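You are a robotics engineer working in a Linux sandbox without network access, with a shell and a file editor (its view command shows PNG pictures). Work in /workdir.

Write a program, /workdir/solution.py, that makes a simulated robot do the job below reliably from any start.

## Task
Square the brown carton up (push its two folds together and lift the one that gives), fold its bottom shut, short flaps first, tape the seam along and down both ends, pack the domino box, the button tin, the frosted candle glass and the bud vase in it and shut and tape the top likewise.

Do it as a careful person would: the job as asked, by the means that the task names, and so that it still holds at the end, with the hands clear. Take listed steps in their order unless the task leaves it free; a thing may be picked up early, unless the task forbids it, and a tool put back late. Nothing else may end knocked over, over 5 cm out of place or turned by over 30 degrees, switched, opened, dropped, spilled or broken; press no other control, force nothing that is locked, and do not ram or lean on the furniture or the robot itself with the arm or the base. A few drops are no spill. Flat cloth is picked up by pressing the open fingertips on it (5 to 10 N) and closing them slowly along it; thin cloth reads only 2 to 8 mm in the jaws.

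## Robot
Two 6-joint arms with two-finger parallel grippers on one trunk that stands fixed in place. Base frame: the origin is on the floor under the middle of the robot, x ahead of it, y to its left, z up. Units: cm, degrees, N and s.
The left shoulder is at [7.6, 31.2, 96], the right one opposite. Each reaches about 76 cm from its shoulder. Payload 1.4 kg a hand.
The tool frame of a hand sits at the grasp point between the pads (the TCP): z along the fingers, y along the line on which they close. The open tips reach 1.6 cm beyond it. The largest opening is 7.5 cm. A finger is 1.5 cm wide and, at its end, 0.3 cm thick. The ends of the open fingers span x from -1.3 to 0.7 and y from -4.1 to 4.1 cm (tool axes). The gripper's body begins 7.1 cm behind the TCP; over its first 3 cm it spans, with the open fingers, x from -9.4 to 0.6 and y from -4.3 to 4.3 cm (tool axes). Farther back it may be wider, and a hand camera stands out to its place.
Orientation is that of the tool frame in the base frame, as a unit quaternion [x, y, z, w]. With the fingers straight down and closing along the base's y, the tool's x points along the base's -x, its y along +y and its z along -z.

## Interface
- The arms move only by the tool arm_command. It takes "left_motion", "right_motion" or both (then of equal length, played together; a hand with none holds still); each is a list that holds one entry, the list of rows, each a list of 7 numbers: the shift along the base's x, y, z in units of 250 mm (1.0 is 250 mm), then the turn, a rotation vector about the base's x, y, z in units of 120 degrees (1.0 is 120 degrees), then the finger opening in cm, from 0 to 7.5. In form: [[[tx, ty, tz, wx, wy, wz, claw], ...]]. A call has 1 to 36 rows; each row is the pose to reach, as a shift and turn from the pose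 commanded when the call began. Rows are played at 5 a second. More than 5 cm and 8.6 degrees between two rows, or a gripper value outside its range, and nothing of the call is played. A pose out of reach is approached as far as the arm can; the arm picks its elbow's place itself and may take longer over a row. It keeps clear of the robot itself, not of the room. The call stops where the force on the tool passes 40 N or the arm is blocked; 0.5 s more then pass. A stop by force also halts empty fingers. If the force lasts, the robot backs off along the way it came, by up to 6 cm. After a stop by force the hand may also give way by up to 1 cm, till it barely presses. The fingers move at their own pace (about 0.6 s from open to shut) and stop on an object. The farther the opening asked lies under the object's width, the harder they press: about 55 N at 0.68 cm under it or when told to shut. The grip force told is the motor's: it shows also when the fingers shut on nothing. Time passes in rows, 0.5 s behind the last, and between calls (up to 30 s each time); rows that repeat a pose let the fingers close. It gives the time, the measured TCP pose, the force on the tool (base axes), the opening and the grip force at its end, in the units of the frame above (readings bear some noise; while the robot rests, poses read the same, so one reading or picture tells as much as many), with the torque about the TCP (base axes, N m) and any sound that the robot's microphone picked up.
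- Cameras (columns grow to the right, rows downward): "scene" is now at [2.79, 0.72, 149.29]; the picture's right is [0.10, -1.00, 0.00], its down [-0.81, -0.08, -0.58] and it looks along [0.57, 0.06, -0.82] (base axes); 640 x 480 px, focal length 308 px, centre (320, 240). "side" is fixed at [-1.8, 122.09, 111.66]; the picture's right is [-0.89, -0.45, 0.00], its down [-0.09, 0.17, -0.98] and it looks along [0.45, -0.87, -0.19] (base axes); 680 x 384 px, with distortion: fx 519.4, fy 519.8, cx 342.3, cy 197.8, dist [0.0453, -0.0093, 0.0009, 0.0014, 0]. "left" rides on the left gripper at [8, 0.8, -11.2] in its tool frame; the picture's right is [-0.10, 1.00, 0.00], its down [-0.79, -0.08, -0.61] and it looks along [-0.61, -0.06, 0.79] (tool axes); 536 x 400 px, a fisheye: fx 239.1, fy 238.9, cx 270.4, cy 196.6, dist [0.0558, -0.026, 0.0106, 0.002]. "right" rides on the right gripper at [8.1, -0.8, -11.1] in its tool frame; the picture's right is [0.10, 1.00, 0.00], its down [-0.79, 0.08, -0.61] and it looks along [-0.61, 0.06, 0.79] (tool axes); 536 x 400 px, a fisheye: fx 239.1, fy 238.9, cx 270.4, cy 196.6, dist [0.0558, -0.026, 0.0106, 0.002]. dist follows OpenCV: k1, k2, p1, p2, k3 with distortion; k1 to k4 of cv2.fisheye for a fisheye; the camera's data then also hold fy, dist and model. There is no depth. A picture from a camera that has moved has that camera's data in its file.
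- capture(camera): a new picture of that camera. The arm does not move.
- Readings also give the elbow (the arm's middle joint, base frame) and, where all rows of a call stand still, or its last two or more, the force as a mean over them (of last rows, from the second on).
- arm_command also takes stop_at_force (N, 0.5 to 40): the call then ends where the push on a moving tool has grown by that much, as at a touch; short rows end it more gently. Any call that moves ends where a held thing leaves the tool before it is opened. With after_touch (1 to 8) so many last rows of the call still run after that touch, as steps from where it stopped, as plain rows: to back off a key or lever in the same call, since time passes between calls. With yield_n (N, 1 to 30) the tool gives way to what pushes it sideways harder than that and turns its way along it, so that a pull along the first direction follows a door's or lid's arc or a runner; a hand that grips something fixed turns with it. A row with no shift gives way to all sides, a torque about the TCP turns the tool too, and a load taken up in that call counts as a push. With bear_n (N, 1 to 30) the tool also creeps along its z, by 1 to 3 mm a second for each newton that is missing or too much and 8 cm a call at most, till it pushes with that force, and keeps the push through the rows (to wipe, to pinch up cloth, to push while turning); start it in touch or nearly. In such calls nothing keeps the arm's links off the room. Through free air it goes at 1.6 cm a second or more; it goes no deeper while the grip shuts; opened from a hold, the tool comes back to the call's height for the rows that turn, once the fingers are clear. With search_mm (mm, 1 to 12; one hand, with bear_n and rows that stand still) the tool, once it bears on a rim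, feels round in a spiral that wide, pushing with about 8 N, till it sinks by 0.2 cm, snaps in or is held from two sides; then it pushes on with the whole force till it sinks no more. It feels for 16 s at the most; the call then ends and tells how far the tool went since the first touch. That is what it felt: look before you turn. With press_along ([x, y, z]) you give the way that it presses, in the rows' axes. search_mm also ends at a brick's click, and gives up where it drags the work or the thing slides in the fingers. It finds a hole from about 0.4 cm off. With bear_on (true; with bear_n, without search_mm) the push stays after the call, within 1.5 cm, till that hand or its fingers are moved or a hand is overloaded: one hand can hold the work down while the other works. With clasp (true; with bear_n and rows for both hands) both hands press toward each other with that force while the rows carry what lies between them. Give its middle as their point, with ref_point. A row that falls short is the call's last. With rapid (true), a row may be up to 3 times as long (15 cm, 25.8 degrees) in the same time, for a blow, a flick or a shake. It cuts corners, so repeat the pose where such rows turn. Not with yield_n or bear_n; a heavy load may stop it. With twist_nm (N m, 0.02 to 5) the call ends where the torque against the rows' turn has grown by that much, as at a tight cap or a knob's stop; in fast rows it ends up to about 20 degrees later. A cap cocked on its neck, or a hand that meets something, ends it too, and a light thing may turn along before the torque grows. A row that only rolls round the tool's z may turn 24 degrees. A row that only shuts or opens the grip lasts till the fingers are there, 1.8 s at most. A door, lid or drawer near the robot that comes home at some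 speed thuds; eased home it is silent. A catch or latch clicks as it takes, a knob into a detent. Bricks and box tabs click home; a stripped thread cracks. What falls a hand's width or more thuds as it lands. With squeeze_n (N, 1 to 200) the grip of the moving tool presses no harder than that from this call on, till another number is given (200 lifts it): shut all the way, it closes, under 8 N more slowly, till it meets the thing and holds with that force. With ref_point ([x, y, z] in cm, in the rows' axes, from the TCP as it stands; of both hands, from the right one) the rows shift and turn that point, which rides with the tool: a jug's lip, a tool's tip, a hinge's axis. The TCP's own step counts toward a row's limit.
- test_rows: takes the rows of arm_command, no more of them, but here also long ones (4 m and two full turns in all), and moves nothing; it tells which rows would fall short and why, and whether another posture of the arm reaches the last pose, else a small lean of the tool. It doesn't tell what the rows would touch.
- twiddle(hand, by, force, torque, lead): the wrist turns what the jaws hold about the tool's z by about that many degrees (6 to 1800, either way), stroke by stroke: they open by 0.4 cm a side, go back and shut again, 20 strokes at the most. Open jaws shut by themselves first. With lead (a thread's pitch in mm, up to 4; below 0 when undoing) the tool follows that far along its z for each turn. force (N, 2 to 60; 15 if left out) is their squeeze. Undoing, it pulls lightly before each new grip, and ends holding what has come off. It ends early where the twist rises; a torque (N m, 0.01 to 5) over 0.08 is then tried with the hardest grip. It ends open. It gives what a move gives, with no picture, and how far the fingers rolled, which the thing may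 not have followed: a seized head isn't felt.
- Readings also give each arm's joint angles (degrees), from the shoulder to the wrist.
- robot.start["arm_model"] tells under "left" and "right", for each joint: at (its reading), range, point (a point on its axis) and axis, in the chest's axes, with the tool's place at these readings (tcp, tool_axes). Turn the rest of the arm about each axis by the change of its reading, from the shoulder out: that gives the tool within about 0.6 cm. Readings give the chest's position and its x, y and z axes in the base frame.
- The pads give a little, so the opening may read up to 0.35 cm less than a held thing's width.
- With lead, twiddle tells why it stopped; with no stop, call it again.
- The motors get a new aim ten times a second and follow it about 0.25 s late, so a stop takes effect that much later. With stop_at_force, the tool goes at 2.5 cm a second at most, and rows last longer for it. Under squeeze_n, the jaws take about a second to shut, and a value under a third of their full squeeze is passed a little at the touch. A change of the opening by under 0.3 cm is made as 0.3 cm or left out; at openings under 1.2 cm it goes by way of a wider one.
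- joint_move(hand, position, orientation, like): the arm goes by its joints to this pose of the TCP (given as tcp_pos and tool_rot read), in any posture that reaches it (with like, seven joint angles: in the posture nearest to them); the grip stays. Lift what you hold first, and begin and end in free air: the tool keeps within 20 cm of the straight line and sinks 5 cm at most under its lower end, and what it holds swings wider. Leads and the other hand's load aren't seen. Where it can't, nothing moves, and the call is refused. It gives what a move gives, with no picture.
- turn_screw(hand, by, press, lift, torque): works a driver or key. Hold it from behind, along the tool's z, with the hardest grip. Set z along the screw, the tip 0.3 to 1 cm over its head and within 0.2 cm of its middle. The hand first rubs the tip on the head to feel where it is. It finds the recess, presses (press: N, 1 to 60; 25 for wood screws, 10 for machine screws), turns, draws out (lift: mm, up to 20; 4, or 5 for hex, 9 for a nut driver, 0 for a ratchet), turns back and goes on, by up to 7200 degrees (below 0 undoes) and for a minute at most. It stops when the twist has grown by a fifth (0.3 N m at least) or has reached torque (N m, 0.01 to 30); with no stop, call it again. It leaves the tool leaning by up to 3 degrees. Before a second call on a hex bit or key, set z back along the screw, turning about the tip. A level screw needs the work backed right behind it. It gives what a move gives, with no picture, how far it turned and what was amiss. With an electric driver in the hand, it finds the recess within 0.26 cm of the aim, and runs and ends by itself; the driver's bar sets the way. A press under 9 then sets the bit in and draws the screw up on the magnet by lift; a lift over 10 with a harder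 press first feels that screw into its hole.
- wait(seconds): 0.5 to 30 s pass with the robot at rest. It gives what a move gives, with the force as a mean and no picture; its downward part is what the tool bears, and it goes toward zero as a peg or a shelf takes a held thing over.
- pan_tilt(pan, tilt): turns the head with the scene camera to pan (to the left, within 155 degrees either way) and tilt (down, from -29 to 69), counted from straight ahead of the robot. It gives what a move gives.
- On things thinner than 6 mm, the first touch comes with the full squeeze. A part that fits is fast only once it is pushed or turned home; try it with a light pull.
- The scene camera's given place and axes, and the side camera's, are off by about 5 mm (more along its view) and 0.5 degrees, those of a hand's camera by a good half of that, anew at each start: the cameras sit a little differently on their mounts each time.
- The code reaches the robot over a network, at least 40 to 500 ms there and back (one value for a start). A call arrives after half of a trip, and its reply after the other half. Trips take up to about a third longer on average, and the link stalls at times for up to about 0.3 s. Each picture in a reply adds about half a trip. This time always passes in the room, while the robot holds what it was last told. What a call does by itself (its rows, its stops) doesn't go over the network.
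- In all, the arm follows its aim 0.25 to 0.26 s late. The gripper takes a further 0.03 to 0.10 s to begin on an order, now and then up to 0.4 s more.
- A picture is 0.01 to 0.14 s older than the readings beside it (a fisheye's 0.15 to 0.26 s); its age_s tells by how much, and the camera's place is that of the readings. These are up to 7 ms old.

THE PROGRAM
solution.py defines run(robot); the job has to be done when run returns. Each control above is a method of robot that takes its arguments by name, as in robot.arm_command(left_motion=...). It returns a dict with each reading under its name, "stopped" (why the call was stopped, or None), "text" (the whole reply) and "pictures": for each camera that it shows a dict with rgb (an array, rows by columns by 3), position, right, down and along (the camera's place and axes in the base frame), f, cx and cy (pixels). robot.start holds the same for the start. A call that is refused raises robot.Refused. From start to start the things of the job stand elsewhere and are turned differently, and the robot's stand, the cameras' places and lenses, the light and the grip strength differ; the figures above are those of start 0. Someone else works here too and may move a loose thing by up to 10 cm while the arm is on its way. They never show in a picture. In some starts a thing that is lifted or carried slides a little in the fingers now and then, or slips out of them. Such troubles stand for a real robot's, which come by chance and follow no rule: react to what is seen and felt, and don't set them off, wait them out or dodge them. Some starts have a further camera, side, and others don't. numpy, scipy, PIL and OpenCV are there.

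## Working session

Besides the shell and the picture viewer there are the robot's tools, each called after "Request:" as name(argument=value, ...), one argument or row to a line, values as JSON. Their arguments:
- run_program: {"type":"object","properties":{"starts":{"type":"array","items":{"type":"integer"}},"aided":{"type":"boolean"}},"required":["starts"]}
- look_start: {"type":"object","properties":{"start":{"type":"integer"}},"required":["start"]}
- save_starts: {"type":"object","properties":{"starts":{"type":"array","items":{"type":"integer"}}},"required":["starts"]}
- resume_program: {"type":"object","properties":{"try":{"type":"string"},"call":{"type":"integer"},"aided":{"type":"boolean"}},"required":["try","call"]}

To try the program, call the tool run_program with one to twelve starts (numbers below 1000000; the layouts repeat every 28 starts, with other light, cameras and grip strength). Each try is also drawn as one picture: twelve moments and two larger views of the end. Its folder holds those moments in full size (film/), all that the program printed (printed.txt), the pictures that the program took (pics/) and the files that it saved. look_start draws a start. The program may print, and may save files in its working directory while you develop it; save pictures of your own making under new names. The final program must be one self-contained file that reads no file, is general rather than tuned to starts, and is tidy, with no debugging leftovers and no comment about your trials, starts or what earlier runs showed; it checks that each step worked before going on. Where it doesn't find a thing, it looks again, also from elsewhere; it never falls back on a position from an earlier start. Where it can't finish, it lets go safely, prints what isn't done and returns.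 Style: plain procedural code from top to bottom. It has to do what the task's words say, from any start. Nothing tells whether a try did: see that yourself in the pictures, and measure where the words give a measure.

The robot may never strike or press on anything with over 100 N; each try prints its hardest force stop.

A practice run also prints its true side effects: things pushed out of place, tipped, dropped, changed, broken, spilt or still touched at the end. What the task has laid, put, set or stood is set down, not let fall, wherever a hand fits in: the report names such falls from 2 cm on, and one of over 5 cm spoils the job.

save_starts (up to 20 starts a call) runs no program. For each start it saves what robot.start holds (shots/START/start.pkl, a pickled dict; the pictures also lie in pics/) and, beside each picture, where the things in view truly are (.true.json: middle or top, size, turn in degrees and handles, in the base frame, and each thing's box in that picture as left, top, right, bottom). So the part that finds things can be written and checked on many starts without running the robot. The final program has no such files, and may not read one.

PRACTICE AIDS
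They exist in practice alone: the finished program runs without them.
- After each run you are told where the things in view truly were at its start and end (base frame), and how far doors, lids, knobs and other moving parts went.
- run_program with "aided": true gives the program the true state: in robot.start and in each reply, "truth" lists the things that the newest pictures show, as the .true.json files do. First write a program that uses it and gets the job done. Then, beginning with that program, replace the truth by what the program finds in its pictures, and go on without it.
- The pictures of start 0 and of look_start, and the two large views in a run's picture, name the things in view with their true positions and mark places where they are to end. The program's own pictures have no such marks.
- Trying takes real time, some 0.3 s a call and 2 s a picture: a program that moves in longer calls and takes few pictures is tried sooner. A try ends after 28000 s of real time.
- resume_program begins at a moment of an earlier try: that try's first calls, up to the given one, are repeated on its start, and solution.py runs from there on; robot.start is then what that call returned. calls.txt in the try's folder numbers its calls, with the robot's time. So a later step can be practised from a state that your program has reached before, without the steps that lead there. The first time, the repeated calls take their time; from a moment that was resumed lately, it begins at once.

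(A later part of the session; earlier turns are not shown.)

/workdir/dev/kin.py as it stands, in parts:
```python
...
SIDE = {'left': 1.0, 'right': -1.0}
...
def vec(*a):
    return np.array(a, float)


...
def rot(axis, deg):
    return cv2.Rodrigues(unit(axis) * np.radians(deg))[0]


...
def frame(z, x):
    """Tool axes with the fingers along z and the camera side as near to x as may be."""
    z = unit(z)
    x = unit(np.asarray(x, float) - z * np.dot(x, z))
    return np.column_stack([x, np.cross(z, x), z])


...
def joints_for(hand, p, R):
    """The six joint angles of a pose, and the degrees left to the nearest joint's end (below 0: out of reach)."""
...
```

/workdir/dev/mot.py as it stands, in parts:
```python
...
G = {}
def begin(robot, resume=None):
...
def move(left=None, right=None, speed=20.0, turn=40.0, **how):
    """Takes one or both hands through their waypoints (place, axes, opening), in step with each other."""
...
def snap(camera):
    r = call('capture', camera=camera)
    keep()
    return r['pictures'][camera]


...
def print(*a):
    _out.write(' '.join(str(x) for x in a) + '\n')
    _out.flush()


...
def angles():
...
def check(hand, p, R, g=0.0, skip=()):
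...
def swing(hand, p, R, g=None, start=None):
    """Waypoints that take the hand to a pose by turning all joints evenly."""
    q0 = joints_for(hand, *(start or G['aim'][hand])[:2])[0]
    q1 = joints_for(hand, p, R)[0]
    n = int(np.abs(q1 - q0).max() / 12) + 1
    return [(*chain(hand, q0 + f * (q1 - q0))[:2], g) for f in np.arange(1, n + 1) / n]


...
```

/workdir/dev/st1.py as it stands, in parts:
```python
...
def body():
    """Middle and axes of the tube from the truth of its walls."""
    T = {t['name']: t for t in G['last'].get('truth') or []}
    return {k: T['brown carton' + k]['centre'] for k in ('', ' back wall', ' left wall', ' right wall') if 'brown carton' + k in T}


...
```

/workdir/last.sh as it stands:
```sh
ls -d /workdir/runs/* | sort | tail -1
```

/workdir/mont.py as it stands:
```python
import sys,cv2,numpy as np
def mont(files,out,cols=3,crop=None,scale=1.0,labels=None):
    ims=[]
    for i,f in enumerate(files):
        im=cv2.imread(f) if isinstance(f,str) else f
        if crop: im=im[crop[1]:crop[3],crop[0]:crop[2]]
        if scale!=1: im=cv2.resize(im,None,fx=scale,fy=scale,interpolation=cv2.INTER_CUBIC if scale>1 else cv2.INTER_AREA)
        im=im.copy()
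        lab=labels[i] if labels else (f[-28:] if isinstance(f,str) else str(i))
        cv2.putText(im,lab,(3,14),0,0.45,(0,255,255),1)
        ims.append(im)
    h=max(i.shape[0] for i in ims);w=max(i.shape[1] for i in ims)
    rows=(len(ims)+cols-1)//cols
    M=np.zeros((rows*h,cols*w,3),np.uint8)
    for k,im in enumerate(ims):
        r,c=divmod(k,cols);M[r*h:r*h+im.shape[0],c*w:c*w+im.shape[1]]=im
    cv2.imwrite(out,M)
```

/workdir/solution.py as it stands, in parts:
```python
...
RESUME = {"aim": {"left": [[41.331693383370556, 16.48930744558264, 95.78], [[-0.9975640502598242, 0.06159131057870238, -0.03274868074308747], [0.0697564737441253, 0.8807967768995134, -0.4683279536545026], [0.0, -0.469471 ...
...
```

```bash
cd /workdir && cat dev/kin.py dev/mot.py dev/cam.py
```

```text
import numpy as np, cv2
from scipy.spatial.transform import Rotation as Rot

X, Y, Z = np.eye(3)
SIDE = {'left': 1.0, 'right': -1.0}
DOWN = np.diag([-1.0, 1.0, -1.0])


def vec(*a):
    return np.array(a, float)


def unit(v):
    return np.asarray(v, float) / np.linalg.norm(v)


def rot(axis, deg):
    return cv2.Rodrigues(unit(axis) * np.radians(deg))[0]


def rotvec(R):
    return Rot.from_matrix(R).as_rotvec(degrees=True)


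def frame(z, x):
    """Tool axes with the fingers along z and the camera side as near to x as may be."""
    z = unit(z)
    x = unit(np.asarray(x, float) - z * np.dot(x, z))
    return np.column_stack([x, np.cross(z, x), z])


LOW = vec(-148, -88, 2, -88, 2, -118)
HIGH = vec(173, 118, 175, 88, 178, 118)


def joints_for(hand, p, R):
    """The six joint angles of a pose, and the degrees left to the nearest joint's end (below 0: out of reach)."""
    s = SIDE[hand]
    w = p - 16.63 * R[:, 2] - 4.4 * R[:, 0] - vec(6, 30 * s, 96)
    pan = np.degrees(np.arctan2(w[1], w[0]))
    A = rot(Z, -pan) @ R
    pitch = np.arctan2(A[0, 2], A[2, 2]) % (2 * np.pi)
    lean = np.degrees(np.arcsin(np.clip(A[1, 2], -1, 1)))
    u, v = np.hypot(w[0], w[1]) - 2 - 7.4 * np.sin(pitch), w[2] - 7.4 * np.cos(pitch)
    c = (u * u + v * v - 26.4 ** 2 - 25.224 ** 2) / (2 * 26.4 * 25.224)
    bend = np.arccos(np.clip(c, -1, 1))
    q2 = np.degrees(np.arctan2(u, v) - np.arctan2(25.224 * np.sin(bend), 26.4 + 25.224 * np.cos(bend)))
    q4 = np.degrees(bend) + 13.76
    B = (rot(Y, np.degrees(pitch)) @ rot(X, -lean)).T @ A
    roll = np.degrees(np.arctan2(B[1, 0], B[0, 0]))
    q = vec(-s * pan, q2, q4, np.degrees(pitch) - q2 - q4, 90 + s * lean, -s * roll)
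    room = min((q - LOW).min(), (HIGH - q).min(), np.degrees(bend) - 10 if c < 1 else -10 - 100 * (c - 1))
    return q, room


def chain(hand, q):
    """The tool's place and axes at these joint angles, with each joint's axis and a point on it."""
    s = SIDE[hand]
    p, R = vec(6, 30 * s, 96), np.eye(3)
    links = [(vec(0, 0, 0), -s * Z, 0), (vec(2, 0, 0), Y, 0), (vec(0, 0, 26.4), Y, 90), (vec(24.5, 0, 6), Y, 90),
             (vec(0, 0, -7.4), s * X, 90), (vec(0, 0, 0), s * Z, 0)]
    points, axes = [], []
    for (shift, axis, zero), angle in zip(links, q):
        p = p + R @ shift
        points.append(p)
        axes.append(R @ axis)
        R = R @ rot(axis, angle - zero)
    return p + R @ vec(-4.4, 0, -16.63), R @ DOWN, np.array(points), np.array(axes)


STIFF = vec(80, 80, 80, 10, 10, 10)


def loaded(hand, p, R, push, at=(0, 0, 1.3), twist=(0, 0, 0)):
    """The pose to ask for so that the soft arm rests at p, R while it pushes with this force at a point of the tool."""
    q = joints_for(hand, p, R)[0]
    _, _, points, axes = chain(hand, q)
    torque = np.cross(axes, (p + R @ np.asarray(at, float) - points) / 100) @ np.asarray(push, float) + axes @ np.asarray(twist, float)
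    return chain(hand, q + np.degrees(torque / STIFF))[:2]


def hand_balls(hand, p, R, opening=0.0):
    """Balls (x, y, z, radius) that fill the fingers, the hand, its camera and the forearm."""
    balls = []
    for z, back, half in ((1.3, -0.7, 0.2), (0.2, -1.8, 0.35), (-1.2, -3.0, 0.55), (-2.8, -4.4, 0.75), (-4.4, -6.0, 0.95), (-6.0, -8.3, 1.15)):
        for x in np.linspace(0.6 - half, back, int(2 - back / 1.3)):
            balls += [(x, s * (opening / 2 + half), z, half) for s in (1, -1)]
    balls += [(x, y, -8.0, 0.95) for x in np.linspace(-8.6, -0.2, 6) for y in np.linspace(-3.5, 3.5, 5)]
    balls += [(-4.4, 0, z, 3.0) for z in (-11, -13, -15, -17.5)] + [(-8.2, 0, -9.6, 1.5)]
    balls += [(x, 0.6 * SIDE[hand], -11.8, 0.6) for x in (0, 1.5, 3, 4.5, 6)] + [(8.4, 0.8 * SIDE[hand], -11.8, 1.7)]
    balls = np.array(balls)
    balls[:, :3] = p + balls[:, :3] @ R.T
    _, _, points, axes = chain(hand, joints_for(hand, p, R)[0])
    arm = [(*(points[4] + SIDE[hand] * d * axes[4]), 4.0) for d in (6.0, 8.0)]
    arm += [(*(points[3] + f * (points[2] - points[3])), 4.0) for f in np.linspace(0, 1, 7)]
    return np.vstack([balls, arm])


def gap_to_box(balls, middle, axes, half):
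    """The least distance from the balls to a box (below 0 inside it)."""
    d = np.abs((balls[:, :3] - middle) @ axes) - half
    return (np.linalg.norm(np.maximum(d, 0), axis=1) + np.minimum(d.max(1), 0) - balls[:, 3]).min()
import json, pickle
G = {}


def begin(robot, resume=None):
    G['robot'] = robot
    G['last'] = robot.start
    G['aim'] = {h: list(pose(h)) + [min(7.5, max(0.0, robot.start[h + '_gripper_width']))] for h in SIDE}
    G['n'] = 0
    G['truth'] = {}
    if resume:
        G['aim'] = {h: [np.array(a[0]), np.array(a[1]), a[2]] for h, a in resume['aim'].items()}
        G['n'] = resume['n']
        G['mem'] = resume.get('mem', {})
    note(robot.start)


def note(r):
    for t in r.get('truth') or []:
        G['truth'][t['name']] = t


def pose(hand):
    r = G['last']
    return vec(*r[hand + '_tcp_pos']), Rot.from_quat(r[hand + '_tool_rot']).as_matrix()


def force(hand):
    return vec(*G['last'][hand + '_force'])


def call(name, **kw):
    G['n'] += 1
    r = getattr(G['robot'], name)(**kw)
    note(r)
    if 'left_tcp_pos' in r:
        G['last'] = r
    return r


def keep():
    with open('rec.pkl', 'ab') as f:
        pickle.dump({'n': G['n'], 'aim': G['aim'], 'r': {k: v for k, v in G['last'].items() if k != 'pictures'}, 'truth': G['truth']}, f)
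    with open('state_%d.json' % G['n'], 'w') as f:
        json.dump({'aim': {h: [a[0].tolist(), a[1].tolist(), a[2]] for h, a in G['aim'].items()}, 'n': G['n'], 'mem': G.get('mem', {})}, f)


def show(tag='', hands=SIDE):
    r = G['last']
    s = '#%d %s t=%.1f' % (G['n'], tag, r['time'])
    for h in hands:
        p, R = pose(h)
        s += ' | %s p%s e%s r%s F%s g%.2f/%.0f' % (h[0].upper(), p.round(1), (p - G['aim'][h][0]).round(1), rotvec(R @ G['aim'][h][1].T).round(0), force(h).round(0), r[h + '_gripper_width'], r[h + '_gripper_force'])
    extra = [l for l in r['text'].split('\n') if not l.startswith(('left_', 'right_', 'time', 'chest', 'head', 'left joints', 'right joints', 'stop'))]
    print(s, (r['stopped'] or '')[:90], extra or '')


def move(left=None, right=None, speed=20.0, turn=40.0, **how):
    """Takes one or both hands through their waypoints (place, axes, opening), in step with each other."""
    ways = {h: (w if isinstance(w, list) else [w]) for h, w in (('left', left), ('right', right)) if w is not None}
    tracks = {h: [] for h in ways}
    at = {h: list(G['aim'][h]) for h in ways}
    for k in range(max(len(w) for w in ways.values())):
        to = {}
        for h, w in ways.items():
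            point = list(w[min(k, len(w) - 1)]) + [None, None]
            to[h] = [at[h][i] if point[i] is None else point[i] for i in range(3)]
            to[h][0] = np.asarray(to[h][0], float)
        spin = {h: rotvec(to[h][1] @ at[h][1].T) for h in ways}
        n = max(max(np.linalg.norm(to[h][0] - at[h][0]) * 5 / speed, np.linalg.norm(spin[h]) * 5 / turn, 1) for h in ways)
        n = int(np.ceil(n - 1e-6))
        for h in ways:
            for f in np.arange(1, n + 1) / n:
                tracks[h].append([at[h][0] + f * (to[h][0] - at[h][0]), Rot.from_rotvec(f * spin[h], degrees=True).as_matrix() @ at[h][1], to[h][2]])
        at = to
    count = len(next(iter(tracks.values())))
    for h in ways:
        for point in tracks[h]:
            q, room = joints_for(h, *point[:2])
            if room < 1:
                if G.get('warned') != G['n']: print('OUT OF REACH', h, round(room), q.round(0))
                G['warned'] = G['n']
                point[:2] = chain(h, np.clip(q, LOW + vec(1, 1, 24, 1, 1, 1), HIGH - 1))[:2]
    for k in range(count - 1, -1, -1):
        before = {h: tracks[h][k - 1] if k else G['aim'][h] for h in ways}
        n = int(max(max(np.linalg.norm(tracks[h][k][0] - before[h][0]) / 4.9, np.linalg.norm(rotvec(tracks[h][k][1] @ before[h][1].T)) / 8.5) for h in ways)) + 1
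        for h in ways:
            p, R, g = tracks[h][k]
            spin = rotvec(R @ before[h][1].T)
            tracks[h][k:k] = [[before[h][0] + f * (p - before[h][0]), Rot.from_rotvec(f * spin, degrees=True).as_matrix() @ before[h][1], g] for f in np.arange(1, n) / n]
    count = len(next(iter(tracks.values())))
    for first in range(0, count, 36):
        rows = {}
        for h in ways:
            p0, R0, _ = G['aim'][h]
            rows[h + '_motion'] = [[[*map(float, (p - p0) / 25), *map(float, rotvec(R @ R0.T) / 120), float(g)] for p, R, g in tracks[h][first:first + 36]]]
        r = call('arm_command', **rows, **how)
        for h in ways:
            G['aim'][h] = list(tracks[h][first:first + 36][-1])
            if r['stopped'] or h + ' hand out of reach' in r['text']:
                G['aim'][h][:2] = pose(h)
        keep()
        show(hands=ways)
        if r['stopped']:
            break
    return r


def snap(camera):
    r = call('capture', camera=camera)
    keep()
    return r['pictures'][camera]


def tell(*names):
    for n in sorted(G['truth']):
        t = G['truth'][n]
        if any(k in n for k in names):
            print('   ', n.replace('brown carton', 'C'), *[('%s=%s' % (k[0], t[k])) for k in ('centre', 'top', 'yaw', 'tilt', 'now', 'axis') if k in t])


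np.set_printoptions(suppress=True, linewidth=200)
_out = open('log.txt', 'w')


def print(*a):
    _out.write(' '.join(str(x) for x in a) + '\n')
    _out.flush()


def cframe():
    t = G['truth']['brown carton']
    return vec(*t['centre'][:2], 74), rot(Z, t['yaw'] + 90)


def angles():
    T = {t['name']: t for t in G['last'].get('truth') or []}
    f = lambda n: '%.0f' % T['brown carton ' + n]['now'] if 'brown carton ' + n in T else '-'
    w = [('%.1f' % (T[n]['now'] if 'back' not in n else 180 - T[n]['now'])) for n in T if 'wall' in n][:1]
    c = T.get('brown carton')
    i = T.get('brown carton inside')
    print('      wall', *w, 'bot FBLR', *[f(s + ' bottom flap') for s in ('front', 'back', 'left', 'right')], 'top', *[f(s + ' top flap') for s in ('front', 'back', 'left', 'right')],
          'C', *([c['centre'], c['yaw'], c['tilt']] if c else []), 'I', *([i['top'], i['yaw']] if i else []))


def felt(hand, at=(0, 0, 1.3)):
    """The force with which the hand pushes, from how far its joints stand off their aim."""
    p, R = pose(hand)
    q = joints_for(hand, p, R)[0]
    _, _, points, axes = chain(hand, q)
    torque = STIFF * np.radians(joints_for(hand, *G['aim'][hand][:2])[0] - q)
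    J = np.cross(axes, (p + R @ np.asarray(at, float) - points) / 100)
    w = vec(1, 1, 1, 4, 6, 6)
    F = np.linalg.lstsq(J * w[:, None], torque * w, rcond=None)[0]
    G['resid'] = torque - J @ F
    return F


def wall():
    for t in G['last'].get('truth') or []:
        if 'wall' in t['name']:
            return 180 - t['now'] if 'back' in t['name'] else t['now']


def true_things(skip=()):
    out = {}
    for n, t in G['truth'].items():
        if 'size' in t and 'carton' not in n and n not in skip:
            out[n] = (vec(*t['centre']), rot(Z, t['yaw']), vec(*t['size']) / 2)
    return out


def check(hand, p, R, g=0.0, skip=()):
    b = hand_balls(hand, p, R, g)
    gaps = {n: gap_to_box(b, *box) for n, box in true_things(skip).items()}
    n = min(gaps, key=gaps.get)
    room = joints_for(hand, p, R)[1]
    body = (np.maximum(b[:, 0] - 16.5, b[:, 2] - 91.5) - b[:, 3]).min()
    if gaps[n] < 1 or room < 3 or body < 0:
        print('CHECK', hand, n, round(gaps[n], 1), 'room', round(room), 'body', round(body, 1))


def swing(hand, p, R, g=None, start=None):
    """Waypoints that take the hand to a pose by turning all joints evenly."""
    q0 = joints_for(hand, *(start or G['aim'][hand])[:2])[0]
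    q1 = joints_for(hand, p, R)[0]
    n = int(np.abs(q1 - q0).max() / 12) + 1
    return [(*chain(hand, q0 + f * (q1 - q0))[:2], g) for f in np.arange(1, n + 1) / n]


def look_pose(hand, target, eye):
    """The pose with most room to spare in which the hand's camera is at eye and sees target above its fingers."""
    sight = unit(vec(-0.3, 0, 0.95))
    own = frame(sight, X)
    poses = []
    for roll in range(0, 360, 15):
        d = unit(np.asarray(target, float) - eye)
        R = rot(d, roll) @ frame(d, Z + 0.01 * X) @ own.T
        p = eye - R @ vec(8, 0.8 * SIDE[hand], -11.2)
        low = hand_balls(hand, p, R, 7.5)
        poses.append((min(joints_for(hand, p, R)[1], 25) + min((low[:, 2] - low[:, 3]).min() - 84, 0) * 5, roll, p, R))
    return max(poses, key=lambda e: e[0])[2:]


def either(hand, p, z, x):
    """Of the two rolls that close the fingers along the same line, the one with more room in the joints."""
    return max((frame(z, x), frame(z, -np.asarray(x, float))), key=lambda R: joints_for(hand, p, R)[1])


def parts(*names):
    T = {t['name']: t for t in G['last'].get('truth') or []}
    print('      ', *['%s %s' % (n.replace('brown carton', '').strip() or 'C', t['centre']) for n, t in T.items() if 'centre' in t and any(k in n for k in names)])


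def project(pic, pts):
    """Pixels at which a picture shows these points."""
    d = np.asarray(pts, float) - pic['position']
    x, y, z = d @ np.asarray(pic['right']), d @ np.asarray(pic['down']), d @ np.asarray(pic['along'])
    if pic.get('model') == 'fisheye':
        r = np.hypot(x, y) + 1e-9
        a = np.arctan2(r, z)
        k = pic['dist']
        s = a * (1 + k[0] * a ** 2 + k[1] * a ** 4 + k[2] * a ** 6 + k[3] * a ** 8) / r
    else:
        s = 1 / np.maximum(z, 1e-3)
    return np.stack([pic['cx'] + pic['f'] * x * s, pic['cy'] + pic.get('fy', pic['f']) * y * s], -1)


def rays(pic, px):
    px = np.asarray(px, float)
    x, y = (px[..., 0] - pic['cx']) / pic['f'], (px[..., 1] - pic['cy']) / pic.get('fy', pic['f'])
    z = np.ones_like(x)
    if pic.get('model') == 'fisheye':
        r = np.hypot(x, y) + 1e-9
        a, k = r.copy(), pic['dist']
        for _ in range(8):
            a = r / (1 + k[0] * a ** 2 + k[1] * a ** 4 + k[2] * a ** 6 + k[3] * a ** 8)
        x, y, z = x * np.sin(a) / r, y * np.sin(a) / r, np.cos(a)
    d = x[..., None] * pic['right'] + y[..., None] * pic['down'] + z[..., None] * pic['along']
    return d / np.linalg.norm(d, axis=-1, keepdims=True)


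def on_level(pic, px, z):
    d = rays(pic, px)
    return pic['position'] + d * ((z - pic['position'][2]) / d[..., 2])[..., None]


def plane_view(pic, origin, u, v, us, vs, image=None):
    """The picture laid on a plane: columns run along u, rows along v."""
    pts = np.asarray(origin, float) + us[None, :, None] * np.asarray(u, float) + vs[:, None, None] * np.asarray(v, float)
    px = project(pic, pts).astype(np.float32)
    return cv2.remap(pic['rgb'] if image is None else image, px[..., 0], px[..., 1], cv2.INTER_LINEAR)
```

```bash
cd /workdir && cat dev/st1.py dev/gun0.py dev/main.py mk.sh lg py vw.py tl.py
```

```text
def tipped(R, tip):
    return tip - 1.5 * R[:, 2]


def panels(c, B, up=(0, 0, 0, 0), low=(0, 0, 0, 0)):
    """Boxes of the walls and flaps of a square carton; flaps in the order +x, -x, +y, -y."""
    out = {}
    for k, (n, far, half, hinge) in enumerate(((X, 11.17, 7.5, 4.7), (-X, 11.17, 7.5, 4.7), (Y, 7.67, 11, 5.1), (-Y, 7.67, 11, 5.1))):
        along = np.cross(Z, n)
        out['wall%d' % k] = (c + B @ n * far, B @ np.column_stack([n, along, Z]), vec(0.18, half, hinge))
        for name, s, angles in (('up', 1, up), ('low', -1, low)):
            if angles[k] is None:
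                continue
            a = np.radians(angles[k])
            d = s * np.cos(a) * Z - np.sin(a) * n
            out[name + str(k)] = (c + B @ (n * far + s * hinge * Z + 3.75 * d), B @ np.column_stack([np.cross(along, d), along, d]), vec(0.18, half - 0.35, 3.75))
    return out


def clear(hand, p, R, g, boxes, skip=()):
    b = hand_balls(hand, p, R, g)
    gaps = {n: gap_to_box(b, *box) for n, box in boxes.items() if n not in skip}
    gaps['table'] = (b[:, 2] - b[:, 3]).min() - 74
    gaps['body'] = (np.maximum(b[:, 0] - 16.5, b[:, 2] - 91.5) - b[:, 3]).min() + 1
    gaps['room'] = joints_for(hand, p, R)[1] / 5
    n = min(gaps, key=gaps.get)
    return round(gaps[n], 1), n


def square():
    c, A = cframe()
    W = lambda x, y, z: c + A @ vec(x, y, z)
    g = 0.7
    RL = A @ rot(X, -28) @ DOWN
    RR = A @ rot(X, 28) @ DOWN
    TL = lambda y, z: tipped(RL, W(0, y, z))
    TR = lambda y, z: tipped(RR, W(0, y - 0.44 * g, z + 0.23 * g))
    move(left=[(TL(12.4, 16), RL, 0), (TL(12.4, 2), RL, 0)], right=[(TR(-27.4, 16), RR, g), (TR(-27.4, 2), RR, g)])
    move(left=(TL(12.4, -1), RL, 0), right=(TR(-27.4, -1), RR, g), speed=3)
    pl, pr = pose('left')[0] - 1.4 * A[:, 1], pose('right')[0] + 1.4 * A[:, 1]
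    steps = ((14, 4, 4, 0), (14, 4, 0, 2.5), (24, 3, 0, 2.5))
    move(left=[(*loaded('left', pl, RL, A @ vec(0, -F, -dl)), 0) for F, dl, dr, lift in steps],
         right=[(*loaded('right', pr + lift * Z, RR, A @ vec(0, F, -dr)), g) for F, dl, dr, lift in steps], speed=5)
    angles()
    shift = lambda a: -A[:, 1] * np.interp(a, (20, 80), (0, 9))
    arc = lambda a: W(0, -11 - 15 * np.cos(np.radians(a)), 15 * np.sin(np.radians(a))) + shift(a)
    off = pr - arc(2)
    for pairs in (((20, 16), (30, 10), (42, 7)), ((55, 6), (70, 5), (80, 5))):
        move(left=[(*loaded('left', pl + shift(a), RL, -(F + 3) * A[:, 1] - 2 * Z), 0) for a, F in pairs], right=[(*loaded('right', arc(a) + off, RR, F * unit(W(0, 11, 0) + shift(a) - arc(a))), g) for a, F in pairs], speed=8)
        angles()
        print('span', np.linalg.norm(pose('left')[0] - pose('right')[0]).round(1), np.linalg.norm(pl - pr).round(1))
    move(right=[(*loaded('right', arc(88) + off, RR, A @ vec(0, 3, -12)), g)], speed=8); angles()
    pl = pose('left')[0]
    move(left=[(pl + A @ vec(0, 2, 1), RL, 0), (pl + A @ vec(0, 4, 12), RL, 0), (pl + A @ vec(-6, 12, 20), RL, 0)], speed=12); angles()
    for seg in (((96, 3, 18), (106, 2, 16), (118, 1, 10), (130, 1, 7), (138, 0, 6)),):
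        move(right=[(*loaded('right', arc(a) + off, RR, A @ vec(0, H, -N)), g) for a, H, N in seg], speed=6); angles()
    snap('scene')
    move(right=[(arc(a) + off + 0.5 * Z, RR, g) for a in (120, 105, 90, 75)], speed=8); angles()
    move(right=(arc(60) + off + 6 * Z, RR, g)); angles()


def lying():
    c, A = cframe()
    return c + 7.85 * Z, np.column_stack([A[:, 1], -Z, -A[:, 0]])


def inward(hand, e, i=55):
    return frame(rot(Y, e) @ rot(Z, -SIDE[hand] * i) @ X, -SIDE[hand] * Y)


def eased(hand, tip, R, margin=5):
    """The nearest pose with its fingertips at tip that leaves the wrist joints some room."""
    for _ in range(4):
        q = joints_for(hand, tipped(R, tip), R)[0]
        q[3:] = np.clip(q[3:], LOW[3:] + margin, HIGH[3:] - margin)
        R = chain(hand, q)[1]
    return tipped(R, tip), R


def body():
    """Middle and axes of the tube from the truth of its walls."""
    T = {t['name']: t for t in G['last'].get('truth') or []}
    return {k: T['brown carton' + k]['centre'] for k in ('', ' back wall', ' left wall', ' right wall') if 'brown carton' + k in T}


def tilt(c, yaw, land, to=None, g=3.0, F=10, lead=2.0):
    A = rot(Z, yaw)
    to = c if to is None else to
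    def hands(mid, turned, gap, push):
        out = {}
        for h, s in SIDE.items():
            tip = mid + A @ rot(Y, turned) @ vec(-lead, s * gap, 0)
            out[h] = (*loaded(h, *eased(h, tip, A @ inward(h, 22 + turned)), -s * push * A[:, 1] + 0.08 * push * Z), g)
        return out
    def go(steps, **how):
        move(**{h: [s[h] for s in steps] for h in SIDE}, **how)
    high = hands(c + 12 * Z, 0, 16, 0)
    for h in SIDE:
        for w in swing(h, *high[h]): check(h, *w[:2], g)
        check(h, *hands(c, 0, 14.5, 0)[h])
    move(**{h: swing(h, *high[h]) for h in SIDE})
    go([hands(c, 0, 14.5, 0)], speed=12)
    go([hands(c, 0, 11.6, 0), hands(c, 0, 11.6, F)], speed=4); print(body())
    top = vec(*c[:2], 90)
    end = vec(*to[:2], 90)
    go([hands(top, 0, 11.6, F)], speed=8); print(body())
    go([hands(end, 0, 11.6, F)], speed=8); print('shifted', body())
    for t in (5, 10, 20, 45, 70, 90):
        go([hands(end, t, 11.6, F)], speed=8, turn=25); print(t, body())
    go([hands(vec(*to[:2], land + 1.5), 90, 11.6, F)], speed=8)
    go([hands(vec(*to[:2], land - 0.8), 90, 11.6, F)], speed=3); print(body())
    go([hands(vec(*to[:2], land - 0.5), 90, 11.6, 0), hands(vec(*to[:2], land), 90, 15, 0)], speed=4); print(body())
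GRIP = vec(-5.3, -1.72, -0.7)
ROLLER = vec(14.1, -5.1, 0)
BACK = DOWN @ rot(Z, 180)


def gun_pose(roller, a, theta):
    t = np.radians(theta)
    u = -np.cos(t) * a - np.sin(t) * Z
    v = -np.sin(t) * a + np.cos(t) * Z
    B = np.column_stack([u, v, np.cross(u, v)])
    return roller + B @ (GRIP - ROLLER), B @ BACK


def roller_now():
    p, R = pose('right')
    return p + R @ BACK.T @ (ROLLER - GRIP)


def settle(hand, p, R, g, n=2, speed=6):
    ap, aR = G['aim'][hand][:2]
    for _ in range(n):
        mp, mR = pose(hand)
        ap, aR = ap + 0.9 * (p - mp), Rot.from_rotvec(0.9 * rotvec(R @ mR.T), degrees=True).as_matrix() @ aR
        move(**{hand: (ap, aR, g)}, speed=speed)


def turn_gun():
    t = G['truth']['red tape gun']
    B = rot(Z, t['yaw'])
    p = vec(*t['centre']) + B @ vec(-8.5, -1.72, -0.7)
    move(right=[(p + 12 * Z, B @ DOWN, 6), (p + 2 * Z, B @ DOWN, 6)])
    move(right=(p - 0.3 * Z, B @ DOWN, 6), speed=4)
    move(right=[(None, None, 0)] * 3)
    p2 = p + vec(1, -8, 0)
    R2 = rot(Z, 48) @ DOWN
    move(right=[(p + 4 * Z, None, 0), (p2 + 4 * Z, R2, 0), (p2 + 0.3 * Z, R2, 0)], speed=8, turn=30)
    move(right=[(None, None, 6)] * 3)
    move(right=(p2 + 12 * Z, R2, 6))
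    tell('gun')


def take_gun():
    t = G['truth']['red tape gun']
    B = rot(Z, t['yaw'])
    p = vec(*t['centre']) + B @ GRIP
    move(right=[(p + 12 * Z, rot(Z, -90) @ B @ DOWN, 6), (p + 12 * Z, B @ BACK, 6), (p + 2 * Z, B @ BACK, 6)])
    settle('right', p + 1.5 * Z, B @ BACK, 6, 1)
    ap, aR, _ = G['aim']['right']
    move(right=(ap - 1.7 * Z, aR, 6), speed=3)
    move(right=[(None, None, 0)] * 4)
    tell('gun')
    move(right=(G['aim']['right'][0] + 14 * Z, None, 0), speed=8)
    tell('gun')


WEIGHT = 4.5
COM = BACK.T @ (vec(3.0, -0.5, 0) - GRIP)
AT = BACK.T @ (ROLLER - GRIP)


def gun_aim(roller, a, theta, push=(0, 0, 0)):
    p, R = gun_pose(roller, a, theta)
    up = WEIGHT * Z
    return (*loaded('right', p, R, vec(*push) + up, AT, np.cross(R @ (COM - AT) / 100, up)), 0)
#!/bin/bash
# usage: mk.sh main.py [run_dir call]
cat dev/kin.py dev/mot.py $EXTRA > solution.py
if [ -n "$2" ]; then echo "RESUME = $(cat runs/$2*/state_$3.json)" >> solution.py; else echo "RESUME = None" >> solution.py; fi
cat $1 >> solution.py
#!/bin/bash
# lg [n]: compact tail of the last log
tail -n ${1:-40} $(bash /workdir/last.sh)/log.txt | sed -e 's/ \+/ /g' -e 's/\[ /[/g' -e 's/\. / /g' -e 's/\.\]/]/g' -e 's/ \]/]/g' | cut -c1-${2:-200}
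#!/bin/bash
cd /workdir; PYTHONPATH=$PYTHONPATH:/workdir exec python "$@"
import sys,subprocess
from tl import *
# vw.py N [cols] [cam]: the last N pictures of the last run
r=subprocess.check_output(['bash','/workdir/last.sh']).decode().strip().split('/')[-1][:3]
n=int(sys.argv[1]);cols=int(sys.argv[2]) if len(sys.argv)>2 else 2;cam=sys.argv[3] if len(sys.argv)>3 else ''
fs=pics(r,cam)[-n:]
mont([bgr(gam(load(f)['rgb'],0.7)) for f in fs],'v/a.png',cols,labels=[f.split('/')[-1] for f in fs])
import json,glob,cv2,numpy as np,pickle
exec(open('/workdir/dev/kin.py').read());exec(open('/workdir/dev/cam.py').read())
from mont import mont
np.set_printoptions(suppress=True,linewidth=200,precision=2)
def load(f):
    p=json.load(open(f[:-4]+'.json'))
    p={k:(np.array(v) if isinstance(v,list) else v) for k,v in p.items()}
    p['rgb']=cv2.imread(f)[...,::-1].copy();return p
def pics(run,cam=''):
    return sorted(glob.glob(f'/workdir/runs/{run}*/pics/*{cam}.png'),key=lambda f:int(f.split('/')[-1].split('_')[0]))
def bgr(a): return np.ascontiguousarray(a[...,::-1])
def gam(a,g=0.6): return (255*(a/255.)**g).astype(np.uint8)
def pin(p,target,fov=30,n=400,up=Z):
    a=unit(np.asarray(target,float)-p['position']);u=unit(np.cross(a,up));v=np.cross(a,u)
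    s=np.linspace(-1,1,n)*np.tan(np.radians(fov/2))
    return plane_view(p,p['position']+a,u,v,s,s)
def rec(run):
    f=open(glob.glob(f'/workdir/runs/{run}*/rec.pkl')[0],'rb');o=[]
    while 1:
        try:o.append(pickle.load(f))
        except EOFError: return o
def trace(run,a=0,b=999,names=('left wall',)):
    for e in rec(run):
        if a<=e['n']<=b:
            r=e['r'];T=e['truth'];c=T.get('brown carton',{})
            print(e['n'],r['time'],'L',r['left_tcp_pos'],r['left_force'],'R',r['right_tcp_pos'],r['right_force'],[T.get('brown carton '+n,{}).get('now') for n in names],c.get('centre'),c.get('yaw'),c.get('tilt'))
def truth(s):
    T={}
    for f in glob.glob(f'/workdir/shots/{s}/pics/*.true.json'):
        t=json.load(open(f))
        for e in (t if isinstance(t,list) else t['things']): T[e['name']]=e
    return Tcat: dev/main.py: No such file or directory
```

View /workdir/start0/pics/000_scene.png

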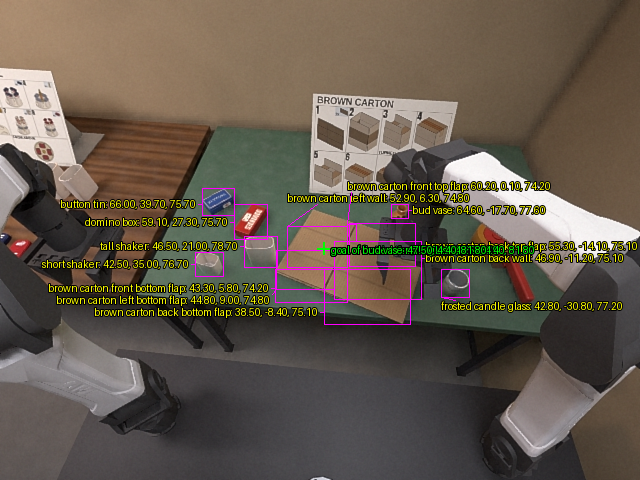

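```bash
cd /workdir && ls runs | tail -12; tail -40 solution.py; ls runs/038_start30 runs/038_start30/film
```

```text
027_start2
028_start2
029_start3
030_start3
031_start2
032_start2
033_start2
034_start2
035_start2
036_start30
037_start30
038_start30
    """Middle and axes of the tube from the truth of its walls."""
    T = {t['name']: t for t in G['last'].get('truth') or []}
    return {k: T['brown carton' + k]['centre'] for k in ('', ' back wall', ' left wall', ' right wall') if 'brown carton' + k in T}


def tilt(c, yaw, land, to=None, g=3.0, F=10, lead=2.0):
    A = rot(Z, yaw)
    to = c if to is None else to
    def hands(mid, turned, gap, push):
        out = {}
        for h, s in SIDE.items():
            tip = mid + A @ rot(Y, turned) @ vec(-lead, s * gap, 0)
            out[h] = (*loaded(h, *eased(h, tip, A @ inward(h, 22 + turned)), -s * push * A[:, 1] + 0.08 * push * Z), g)
        return out
    def go(steps, **how):
        move(**{h: [s[h] for s in steps] for h in SIDE}, **how)
    high = hands(c + 12 * Z, 0, 16, 0)
    for h in SIDE:
        for w in swing(h, *high[h]): check(h, *w[:2], g)
        check(h, *hands(c, 0, 14.5, 0)[h])
    move(**{h: swing(h, *high[h]) for h in SIDE})
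    go([hands(c, 0, 14.5, 0)], speed=12)
    go([hands(c, 0, 11.6, 0), hands(c, 0, 11.6, F)], speed=4); print(body())
    top = vec(*c[:2], 90)
    end = vec(*to[:2], 90)
    go([hands(top, 0, 11.6, F)], speed=8); print(body())
    go([hands(end, 0, 11.6, F)], speed=8); print('shifted', body())
    for t in (5, 10, 20, 45, 70, 90):
        go([hands(end, t, 11.6, F)], speed=8, turn=25); print(t, body())
    go([hands(vec(*to[:2], land + 1.5), 90, 11.6, F)], speed=8)
    go([hands(vec(*to[:2], land - 0.8), 90, 11.6, F)], speed=3); print(body())
    go([hands(vec(*to[:2], land - 0.5), 90, 11.6, 0), hands(vec(*to[:2], land), 90, 15, 0)], speed=4); print(body())
RESUME = {"aim": {"left": [[41.331693383370556, 16.48930744558264, 95.78], [[-0.9975640502598242, 0.06159131057870238, -0.03274868074308747], [0.0697564737441253, 0.8807967768995134, -0.4683279536545026], [0.0, -0.4694715627858908, -0.882947592858927]], 0], "right": [[44.59165636747225, -25.206179590238605, 93.96688860622906], [[-0.9975640502598242, 0.06159131057870238, 0.03274868074308747], [0.0697564737441253, 0.8807967768995134, 0.4683279536545026], [0.0, 0.4694715627858908, -0.882947592858927]], 0.7]}, "n": 13, "mem": {}}
def run(robot):
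    begin(robot, RESUME)
    snap('scene')
    b = body()
    c = (vec(*b['']) + b[' back wall']) / 2
    tilt(c, G['truth']['brown carton']['yaw'] + 90, 86.6, vec(44, -8, 0), g=0, F=8)
    snap('scene'); angles()
runs/038_start30:
calls.txt
film
film.png
log.txt
pics
printed.txt
rec.pkl
solution.py
state_14.json
state_15.json
state_16.json
state_17.json
state_18.json
state_19.json
state_20.json
state_21.json
state_22.json
state_23.json
state_24.json
state_25.json
state_26.json
state_27.json
state_28.json
state_29.json

runs/038_start30/film:
00_0s.png
01_5s.png
02_11s.png
03_17s.png
04_24s.png
05_25s.png
06_30s.png
07_35s.png
08_41s.png
09_47s.png
10_49s.png
11_49s.png
```

```bash
cd /workdir && ./lg 34 230; cat runs/038_start30/printed.txt | head
```

```text
CHECK right red tape gun -2.4 room 17 body 7.2
#15 t=28.5 | L p[44 7.1 92.3] e[0.3 0.1 -1.7] r[2 3 1] F[3 -0 -3] g0.00/39 | R p[41.4 -27.3 93.3] e[0.1 0.1 -0.8] r[-1 1 -1] F[3 -1 -3] g0.00/35 
#16 t=30.3 | L p[43.2 5.7 81.8] e[-0.5 0.2 -0.2] r[1 1 -1] F[-2 2 2] g0.00/40 | R p[40.6 -25.7 82.2] e[-0.8 0.2 0.2] r[1 1 0] F[-2 -0 3] g0.00/35 
#17 t=32.5 | L p[43.1 2.6 82.5] e[1.3 1.8 -0.6] r[2 1 4] F[-1 10 2] g0.00/40 | R p[41.7 -23.2 82.5] e[1.3 -1.8 0.1] r[-2 -1 -4] F[-0 -8 1] g0.00/34 
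{'': [45.6, -8.8, 74.2], ' back wall': [45.4, -11.9, 89.3], ' left wall': [46.2, 0.8, 81.7]}
#18 t=34.2 | L p[43.6 2.5 90.1] e[1.9 1.7 -1.2] r[1 -0 5] F[3 8 -4] g0.00/39 | R p[42 -23.3 90.4] e[1.6 -1.9 -0.4] r[-2 -2 -5] F[1 -8 -3] g0.00/35 
{'': [43.9, -8.8, 81.4], ' back wall': [47.3, -12.0, 96.0], ' left wall': [46.5, 0.7, 88.7]}
#19 t=35.3 | L p[42.9 5.2 89.1] e[2.4 1.8 -2.1] r[2 3 7] F[3 6 -4] g0.00/39 | R p[39.8 -20.5 89.8] e[0.7 -1.4 -0.9] r[-1 1 -3] F[1 -9 -3] g0.00/35 
shifted {'': [41.8, -6.3, 80.6], ' back wall': [46.3, -9.6, 94.9], ' left wall': [45.7, 3.1, 87.3]}
#20 t=36.3 | L p[42.6 5.2 89.5] e[2 1.8 -2] r[3 1 7] F[1 7 -6] g0.00/39 | R p[39.7 -20.5 90.5] e[0.6 -1.4 -0.6] r[-0 0 -3] F[-1 -8 -4] g0.00/35 
5 {'': [40.8, -6.3, 81.1], ' back wall': [46.6, -9.5, 95.0], ' left wall': [45.2, 3.2, 87.5]}
#21 t=37.5 | L p[41.3 4.2 90.2] e[0.6 1 -1.6] r[2 1 3] F[-0 2 -4] g0.00/39 | R p[39.3 -19.7 90.7] e[0.1 -0.6 -0.7] r[-0 1 -2] F[-0 -2 -3] g0.00/35 
10 {'': [40.4, -3.2, 80.5], ' back wall': [44.5, -10.4, 93.4], ' left wall': [43.0, 4.2, 84.9]}
#22 t=38.7 | L p[41.2 3.7 91.4] e[0.3 0.4 -1] r[1 -1 1] F[-0 1 -3] g0.00/40 | R p[39.2 -19.4 91.4] e[-0.3 -0.3 -0.7] r[0 1 -1] F[-1 -1 -4] g0.00/35 
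20 {'': [43.0, -1.3, 76.2], ' back wall': [42.5, -6.1, 90.8], ' left wall': [41.5, 7.3, 82.1]}
#23 t=40.5 | L p[42 3.1 92.9] e[0 -0 -0.6] r[1 -1 0] F[-2 0 -1] g0.00/39 | R p[40.6 -19.2 93.7] e[-0.1 -0.1 0.5] r[1 -1 -0] F[-4 2 -0] g0.00/35 
45 {'': [42.7, 0.4, 74.2], ' back wall': [44.1, -5.7, 88.2], ' left wall': [40.9, 8.2, 81.3]}
#24 t=42.6 | L p[43.2 2.8 94.2] e[-0.1 -0.1 0.1] r[1 -2 -0] F[-6 -1 -0] g0.00/40 | R p[42 -19.2 94.3] e[-0.1 -0.1 0.5] r[1 -1 -0] F[-4 2 0] g0.00/35 
70 {'': [42.7, 0.4, 74.2], ' back wall': [44.1, -5.7, 88.2], ' left wall': [40.9, 8.2, 81.3]}
#25 t=44.2 | L p[44.4 2.7 94.2] e[-0.1 -0.1 0.1] r[1 -2 -0] F[-7 0 -0] g0.00/39 | R p[43.6 -19.2 94.3] e[0.2 -0.1 0.5] r[0 -3 -1] F[-4 1 0] g0.00/35 
90 {'': [42.7, 0.4, 74.2], ' back wall': [44.1, -5.7, 88.2], ' left wall': [40.9, 8.2, 81.3]}
#26 t=45.2 | L p[44.4 2.7 93] e[-0.1 -0.1 0.8] r[1 -0 -0] F[-1 -1 1] g0.00/39 | R p[43.6 -19.2 93] e[0.2 -0.1 1.1] r[0 -1 -0] F[-0 -1 1] g0.00/35 
#27 t=46.5 | L p[44.7 2.6 90.8] e[0.1 -0.2 0.9] r[1 -1 -0] F[0 -1 3] g0.00/39 | R p[43.8 -19.2 90.7] e[0.4 -0.1 1] r[0 -1 -0] F[0 -0 2] g0.00/36 
{'': [42.7, 0.4, 74.2], ' back wall': [44.1, -5.7, 88.2], ' left wall': [40.9, 8.2, 81.3]}
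#28 t=48.7 | L p[45.5 8 90.1] e[0.1 -0.2 0.7] r[-1 -1 1] F[-6 -1 1] g0.00/40 | R p[43.4 -24 89.9] e[0.3 0.3 0.5] r[0 -1 -1] F[-5 3 1] g0.00/34 
{'': [43.1, 3.6, 74.2], ' back wall': [44.6, -2.7, 88.1], ' left wall': [41.1, 11.2, 81.2]}
 wall 64.3 bot FBLR 1 0 0 -0 top 1 0 0 - C [43.1, 3.6, 74.2] -76.0 0 I [38.7, 2.5, 81.8] -76.0
```

View /workdir/runs/038_start30/film.png

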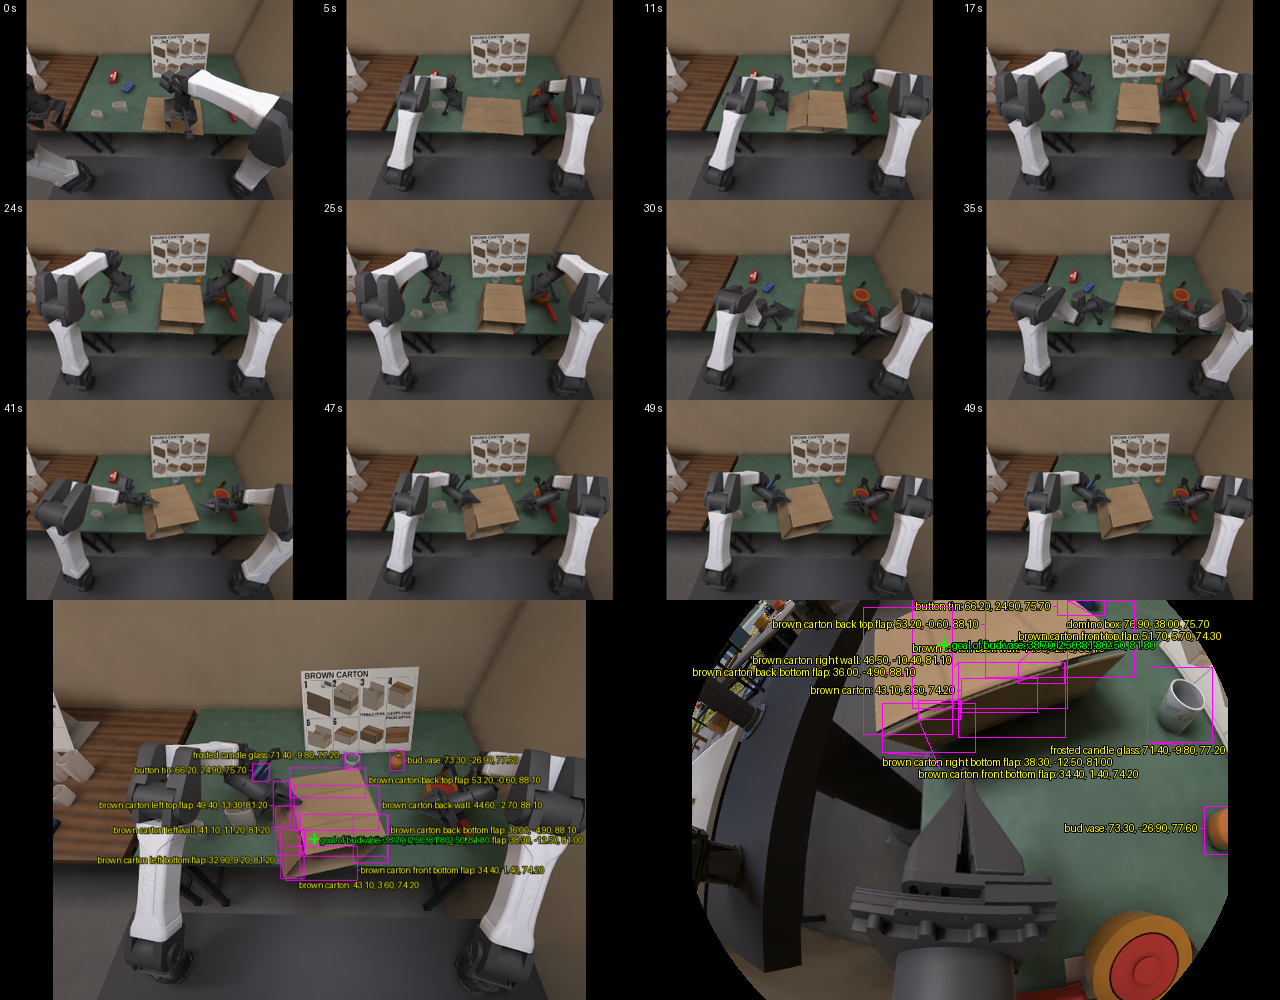

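```bash
cd /workdir
cat > dev/st2.py <<'E'


def flap_grip(A, hinge, e, s=5.0, side=1):
    z = A @ vec(np.cos(np.radians(e)), 0, -np.sin(np.radians(e)))
    return hinge - s * z, frame(z, side * A[:, 1])


def stand(hinge, yaw, to, to_yaw, depth=17.7, hand='right', side=1):
    A, B = rot(Z, yaw), rot(Z, to_yaw)
    e = 42
    p, R = flap_grip(A, hinge, e, side=side)
    n = A @ vec(np.sin(np.radians(e)), 0, np.cos(np.radians(e)))
    low = lambda x, z: hinge + A @ vec(x, 0, z) - 1.6 * R[:, 2] + 3.75 * n
    for w in (low(-10.5, 6), low(-10.5, -2), p): check(hand, w, R, 7.5)
    move(**{hand: swing(hand, low(-10.5, 6), R, 7.5)})
    move(**{hand: [(low(-10, -2), R, 7.5), (low(-6.5, -1.8), R, 7.5), (p + 0.8 * Z, R, 7.5)]}, speed=7); angles()
    move(**{hand: [(None, None, 0)] * 5}, squeeze_n=30); angles()
    pivot = vec(*to, 74) - 7.5 * B[:, 0]
    arc = lambda t: pivot + B @ rot(Y, t) @ vec(-depth, 0, 15)
    top = arc(50) + 2 * Z
    move(**{hand: [(*flap_grip(A, hinge + 5 * Z, 65, side=side), 0), (*flap_grip(B, top, 95, side=side), 0)]}, speed=8, turn=30); angles(); print(body())
    move(**{hand: [(*flap_grip(B, arc(t) + dz * Z, e, side=side), 0) for t, dz, e in ((54, 0, 95), (64, 0, 92))]}, speed=6); angles(); print(body())
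    move(**{hand: [(*flap_grip(B, arc(t) + dz * Z, e, side=side), 0) for t, dz, e in ((76, 0, 88), (90, 0.3, 82))]}, speed=6); angles(); print(body())
E
cat > dev/main.py <<'E'
def run(robot):
    begin(robot, RESUME)
    snap('scene')
    b = body()
    yaw = G['truth']['brown carton']['yaw'] + 90
    hinge = vec(*b[' back wall']) - 5.1 * rot(Z, yaw)[:, 0]
    stand(hinge, yaw, (45, -8), 0)
    snap('scene'); angles()
    p, R = G['aim']['right'][:2]
    move(right=[(p, R, 4)] * 3 + [(p - 9 * R[:, 2], R, 4)], speed=8); angles()
    snap('scene'); angles()
E
cat > t.py <<'E'
from tl import *
exec(open('dev/st1.py').read());exec(open('dev/st2.py').read())
for side in (1,-1):
  print(side)
  for h,e in (((40.3,-12,89),42),((37,-12,89),42),((33,-12,89),42),((37.5,-8,99),95),((43,-8,96.5),92),((52.5,-8,92),82),((52.5,-8,92),75)):
    for hand in SIDE:
        p,R=flap_grip(np.eye(3),vec(*h),e,side=side)
        q,room=joints_for(hand,p,R);print('  ',hand,h,e,q.round(),round(room),end='')
    print()
E
./py t.py
```

```text
1
   left (40.3, -12, 89) 42 [ 69.  49.  61.  48. 134. -30.] 37   right (40.3, -12, 89) 42 [ 37. -13. 147.   4. 116. 117.] 1
   left (37, -12, 89) 42 [ 72.  47.  64.  50. 135. -26.] 38   right (37, -12, 89) 42 [ 42. -20. 151.   9. 120. 121.] -3
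   left (33, -12, 89) 42 [ 77.  46.  67.  53. 136. -19.] 35   right (33, -12, 89) 42 [ 51. -27. 154.  18. 125. 130.] -12
   left (37.5, -8, 99) 95 [ 52.  59.  14. 111.  86. -38.] -92   right (37.5, -8, 99) 95 [ 28.  29.  55. 101.  88. 118.] -13
   left (43, -8, 96.5) 92 [ 48.  62.  14. 106.  89. -42.] -102   right (43, -8, 96.5) 92 [ 25.  38.  46.  98.  89. 115.] -10
   left (52.5, -8, 92) 82 [ 44.  67.  14.  94.  96. -46.] -109   right (52.5, -8, 92) 82 [ 22.  49.  38.  86.  93. 112.] 2
   left (52.5, -8, 92) 75 [ 46.  66.  14.  89. 101. -45.] -86   right (52.5, -8, 92) 75 [ 23.  36.  61.  69.  96. 113.] 5
-1
   left (40.3, -12, 89) 42 [ 64.  29.  95.  30. 132. 144.] -26   right (40.3, -12, 89) 42 [ 51.   2. 132.  11. 125. -51.] 43
   left (37, -12, 89) 42 [ 68.  27.  98.  33. 134. 149.] -31   right (37, -12, 89) 42 [ 56.  -2. 136.  15. 128. -45.] 39
   left (33, -12, 89) 42 [ 74.  26.  99.  38. 136. 157.] -39   right (33, -12, 89) 42 [ 64.  -5. 138.  21. 132. -36.] 37
   left (37.5, -8, 99) 95 [ 45.  55.  14. 115.  86. 135.] -44   right (37.5, -8, 99) 95 [ 38.  52.  14. 118.  87. -52.] -30
   left (43, -8, 96.5) 92 [ 42.  59.  14. 109.  89. 132.] -54   right (43, -8, 96.5) 92 [ 35.  56.  14. 112.  89. -55.] -24
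   left (52.5, -8, 92) 82 [ 38.  65.  14.  95.  95. 127.] -60   right (52.5, -8, 92) 82 [ 31.  63.  14.  97.  94. -59.] -29
   left (52.5, -8, 92) 75 [ 39.  64.  14.  91.  99. 128.] -37   right (52.5, -8, 92) 75 [ 33.  54.  30.  83.  98. -58.] 5
```

```bash
cd /workdir && cat > t.py <<'E'
from tl import *
def fg(hinge,e,lam,side,s=5):
    d=vec(np.cos(np.radians(e)),0,-np.sin(np.radians(e)))
    z=d*np.cos(np.radians(lam))+Y*np.sin(np.radians(lam))
    n=np.cross(d,Y)
    x=np.cross(n,z); x*=np.sign(x[1])*side
    return hinge-s*d,frame(z,x)
for side in (1,-1):
 for lam in (0,15,25,35,45):
  print(side,lam,[round(joints_for('right',*fg(vec(*h),e,lam,side))[1]) for h,e in (((40.3,-12,89),42),((35,-12,89),42),((37.5,-8,99),80),((37.5,-8,99),90),((37.5,-8,99),100),((43,-8,96.5),90),((52.5,-8,92),90),((52.5,-8,92),80),((55,-4,92),80))], joints_for('right',*fg(vec(37.5,-8,99),90,lam,side))[0].round())
E
./py t.py
```

```text
1 0 [1, -7, -4, -6, -21, -6, -28, 6, -21] [ 29.  22.  64.  94.  90. 119.]
1 15 [11, 6, 2, 4, -6, 7, -6, 11, 7] [ 23.  15.  78.  81.  76. 114.]
1 25 [15, 11, 6, 7, 2, 10, 7, 13, 9] [ 19.  11.  87.  74.  66. 111.]
1 35 [19, 10, 8, 9, 10, 12, 15, 15, 10] [ 16.   9.  94.  66.  56. 109.]
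1 45 [21, 10, 10, 10, 11, 13, 16, 16, 10] [ 13.   8. 101.  59.  46. 108.]
-1 0 [43, 38, 1, -16, -33, -22, -56, -22, -54] [ 40.  39.  37. 104.  90. -50.]
-1 15 [32, 26, 14, 0, -20, -3, -36, 10, -30] [ 35.  26.  57.  88.  78. -54.]
-1 25 [26, 20, 22, 9, -7, 7, -23, 20, -15] [ 31.  20.  67.  79.  69. -56.]
-1 35 [22, 15, 29, 17, 2, 16, -10, 29, 15] [ 27.  14.  77.  71.  59. -58.]
-1 45 [19, 11, 37, 24, 11, 24, 14, 36, 29] [ 23.  10.  85.  64.  49. -59.]
```

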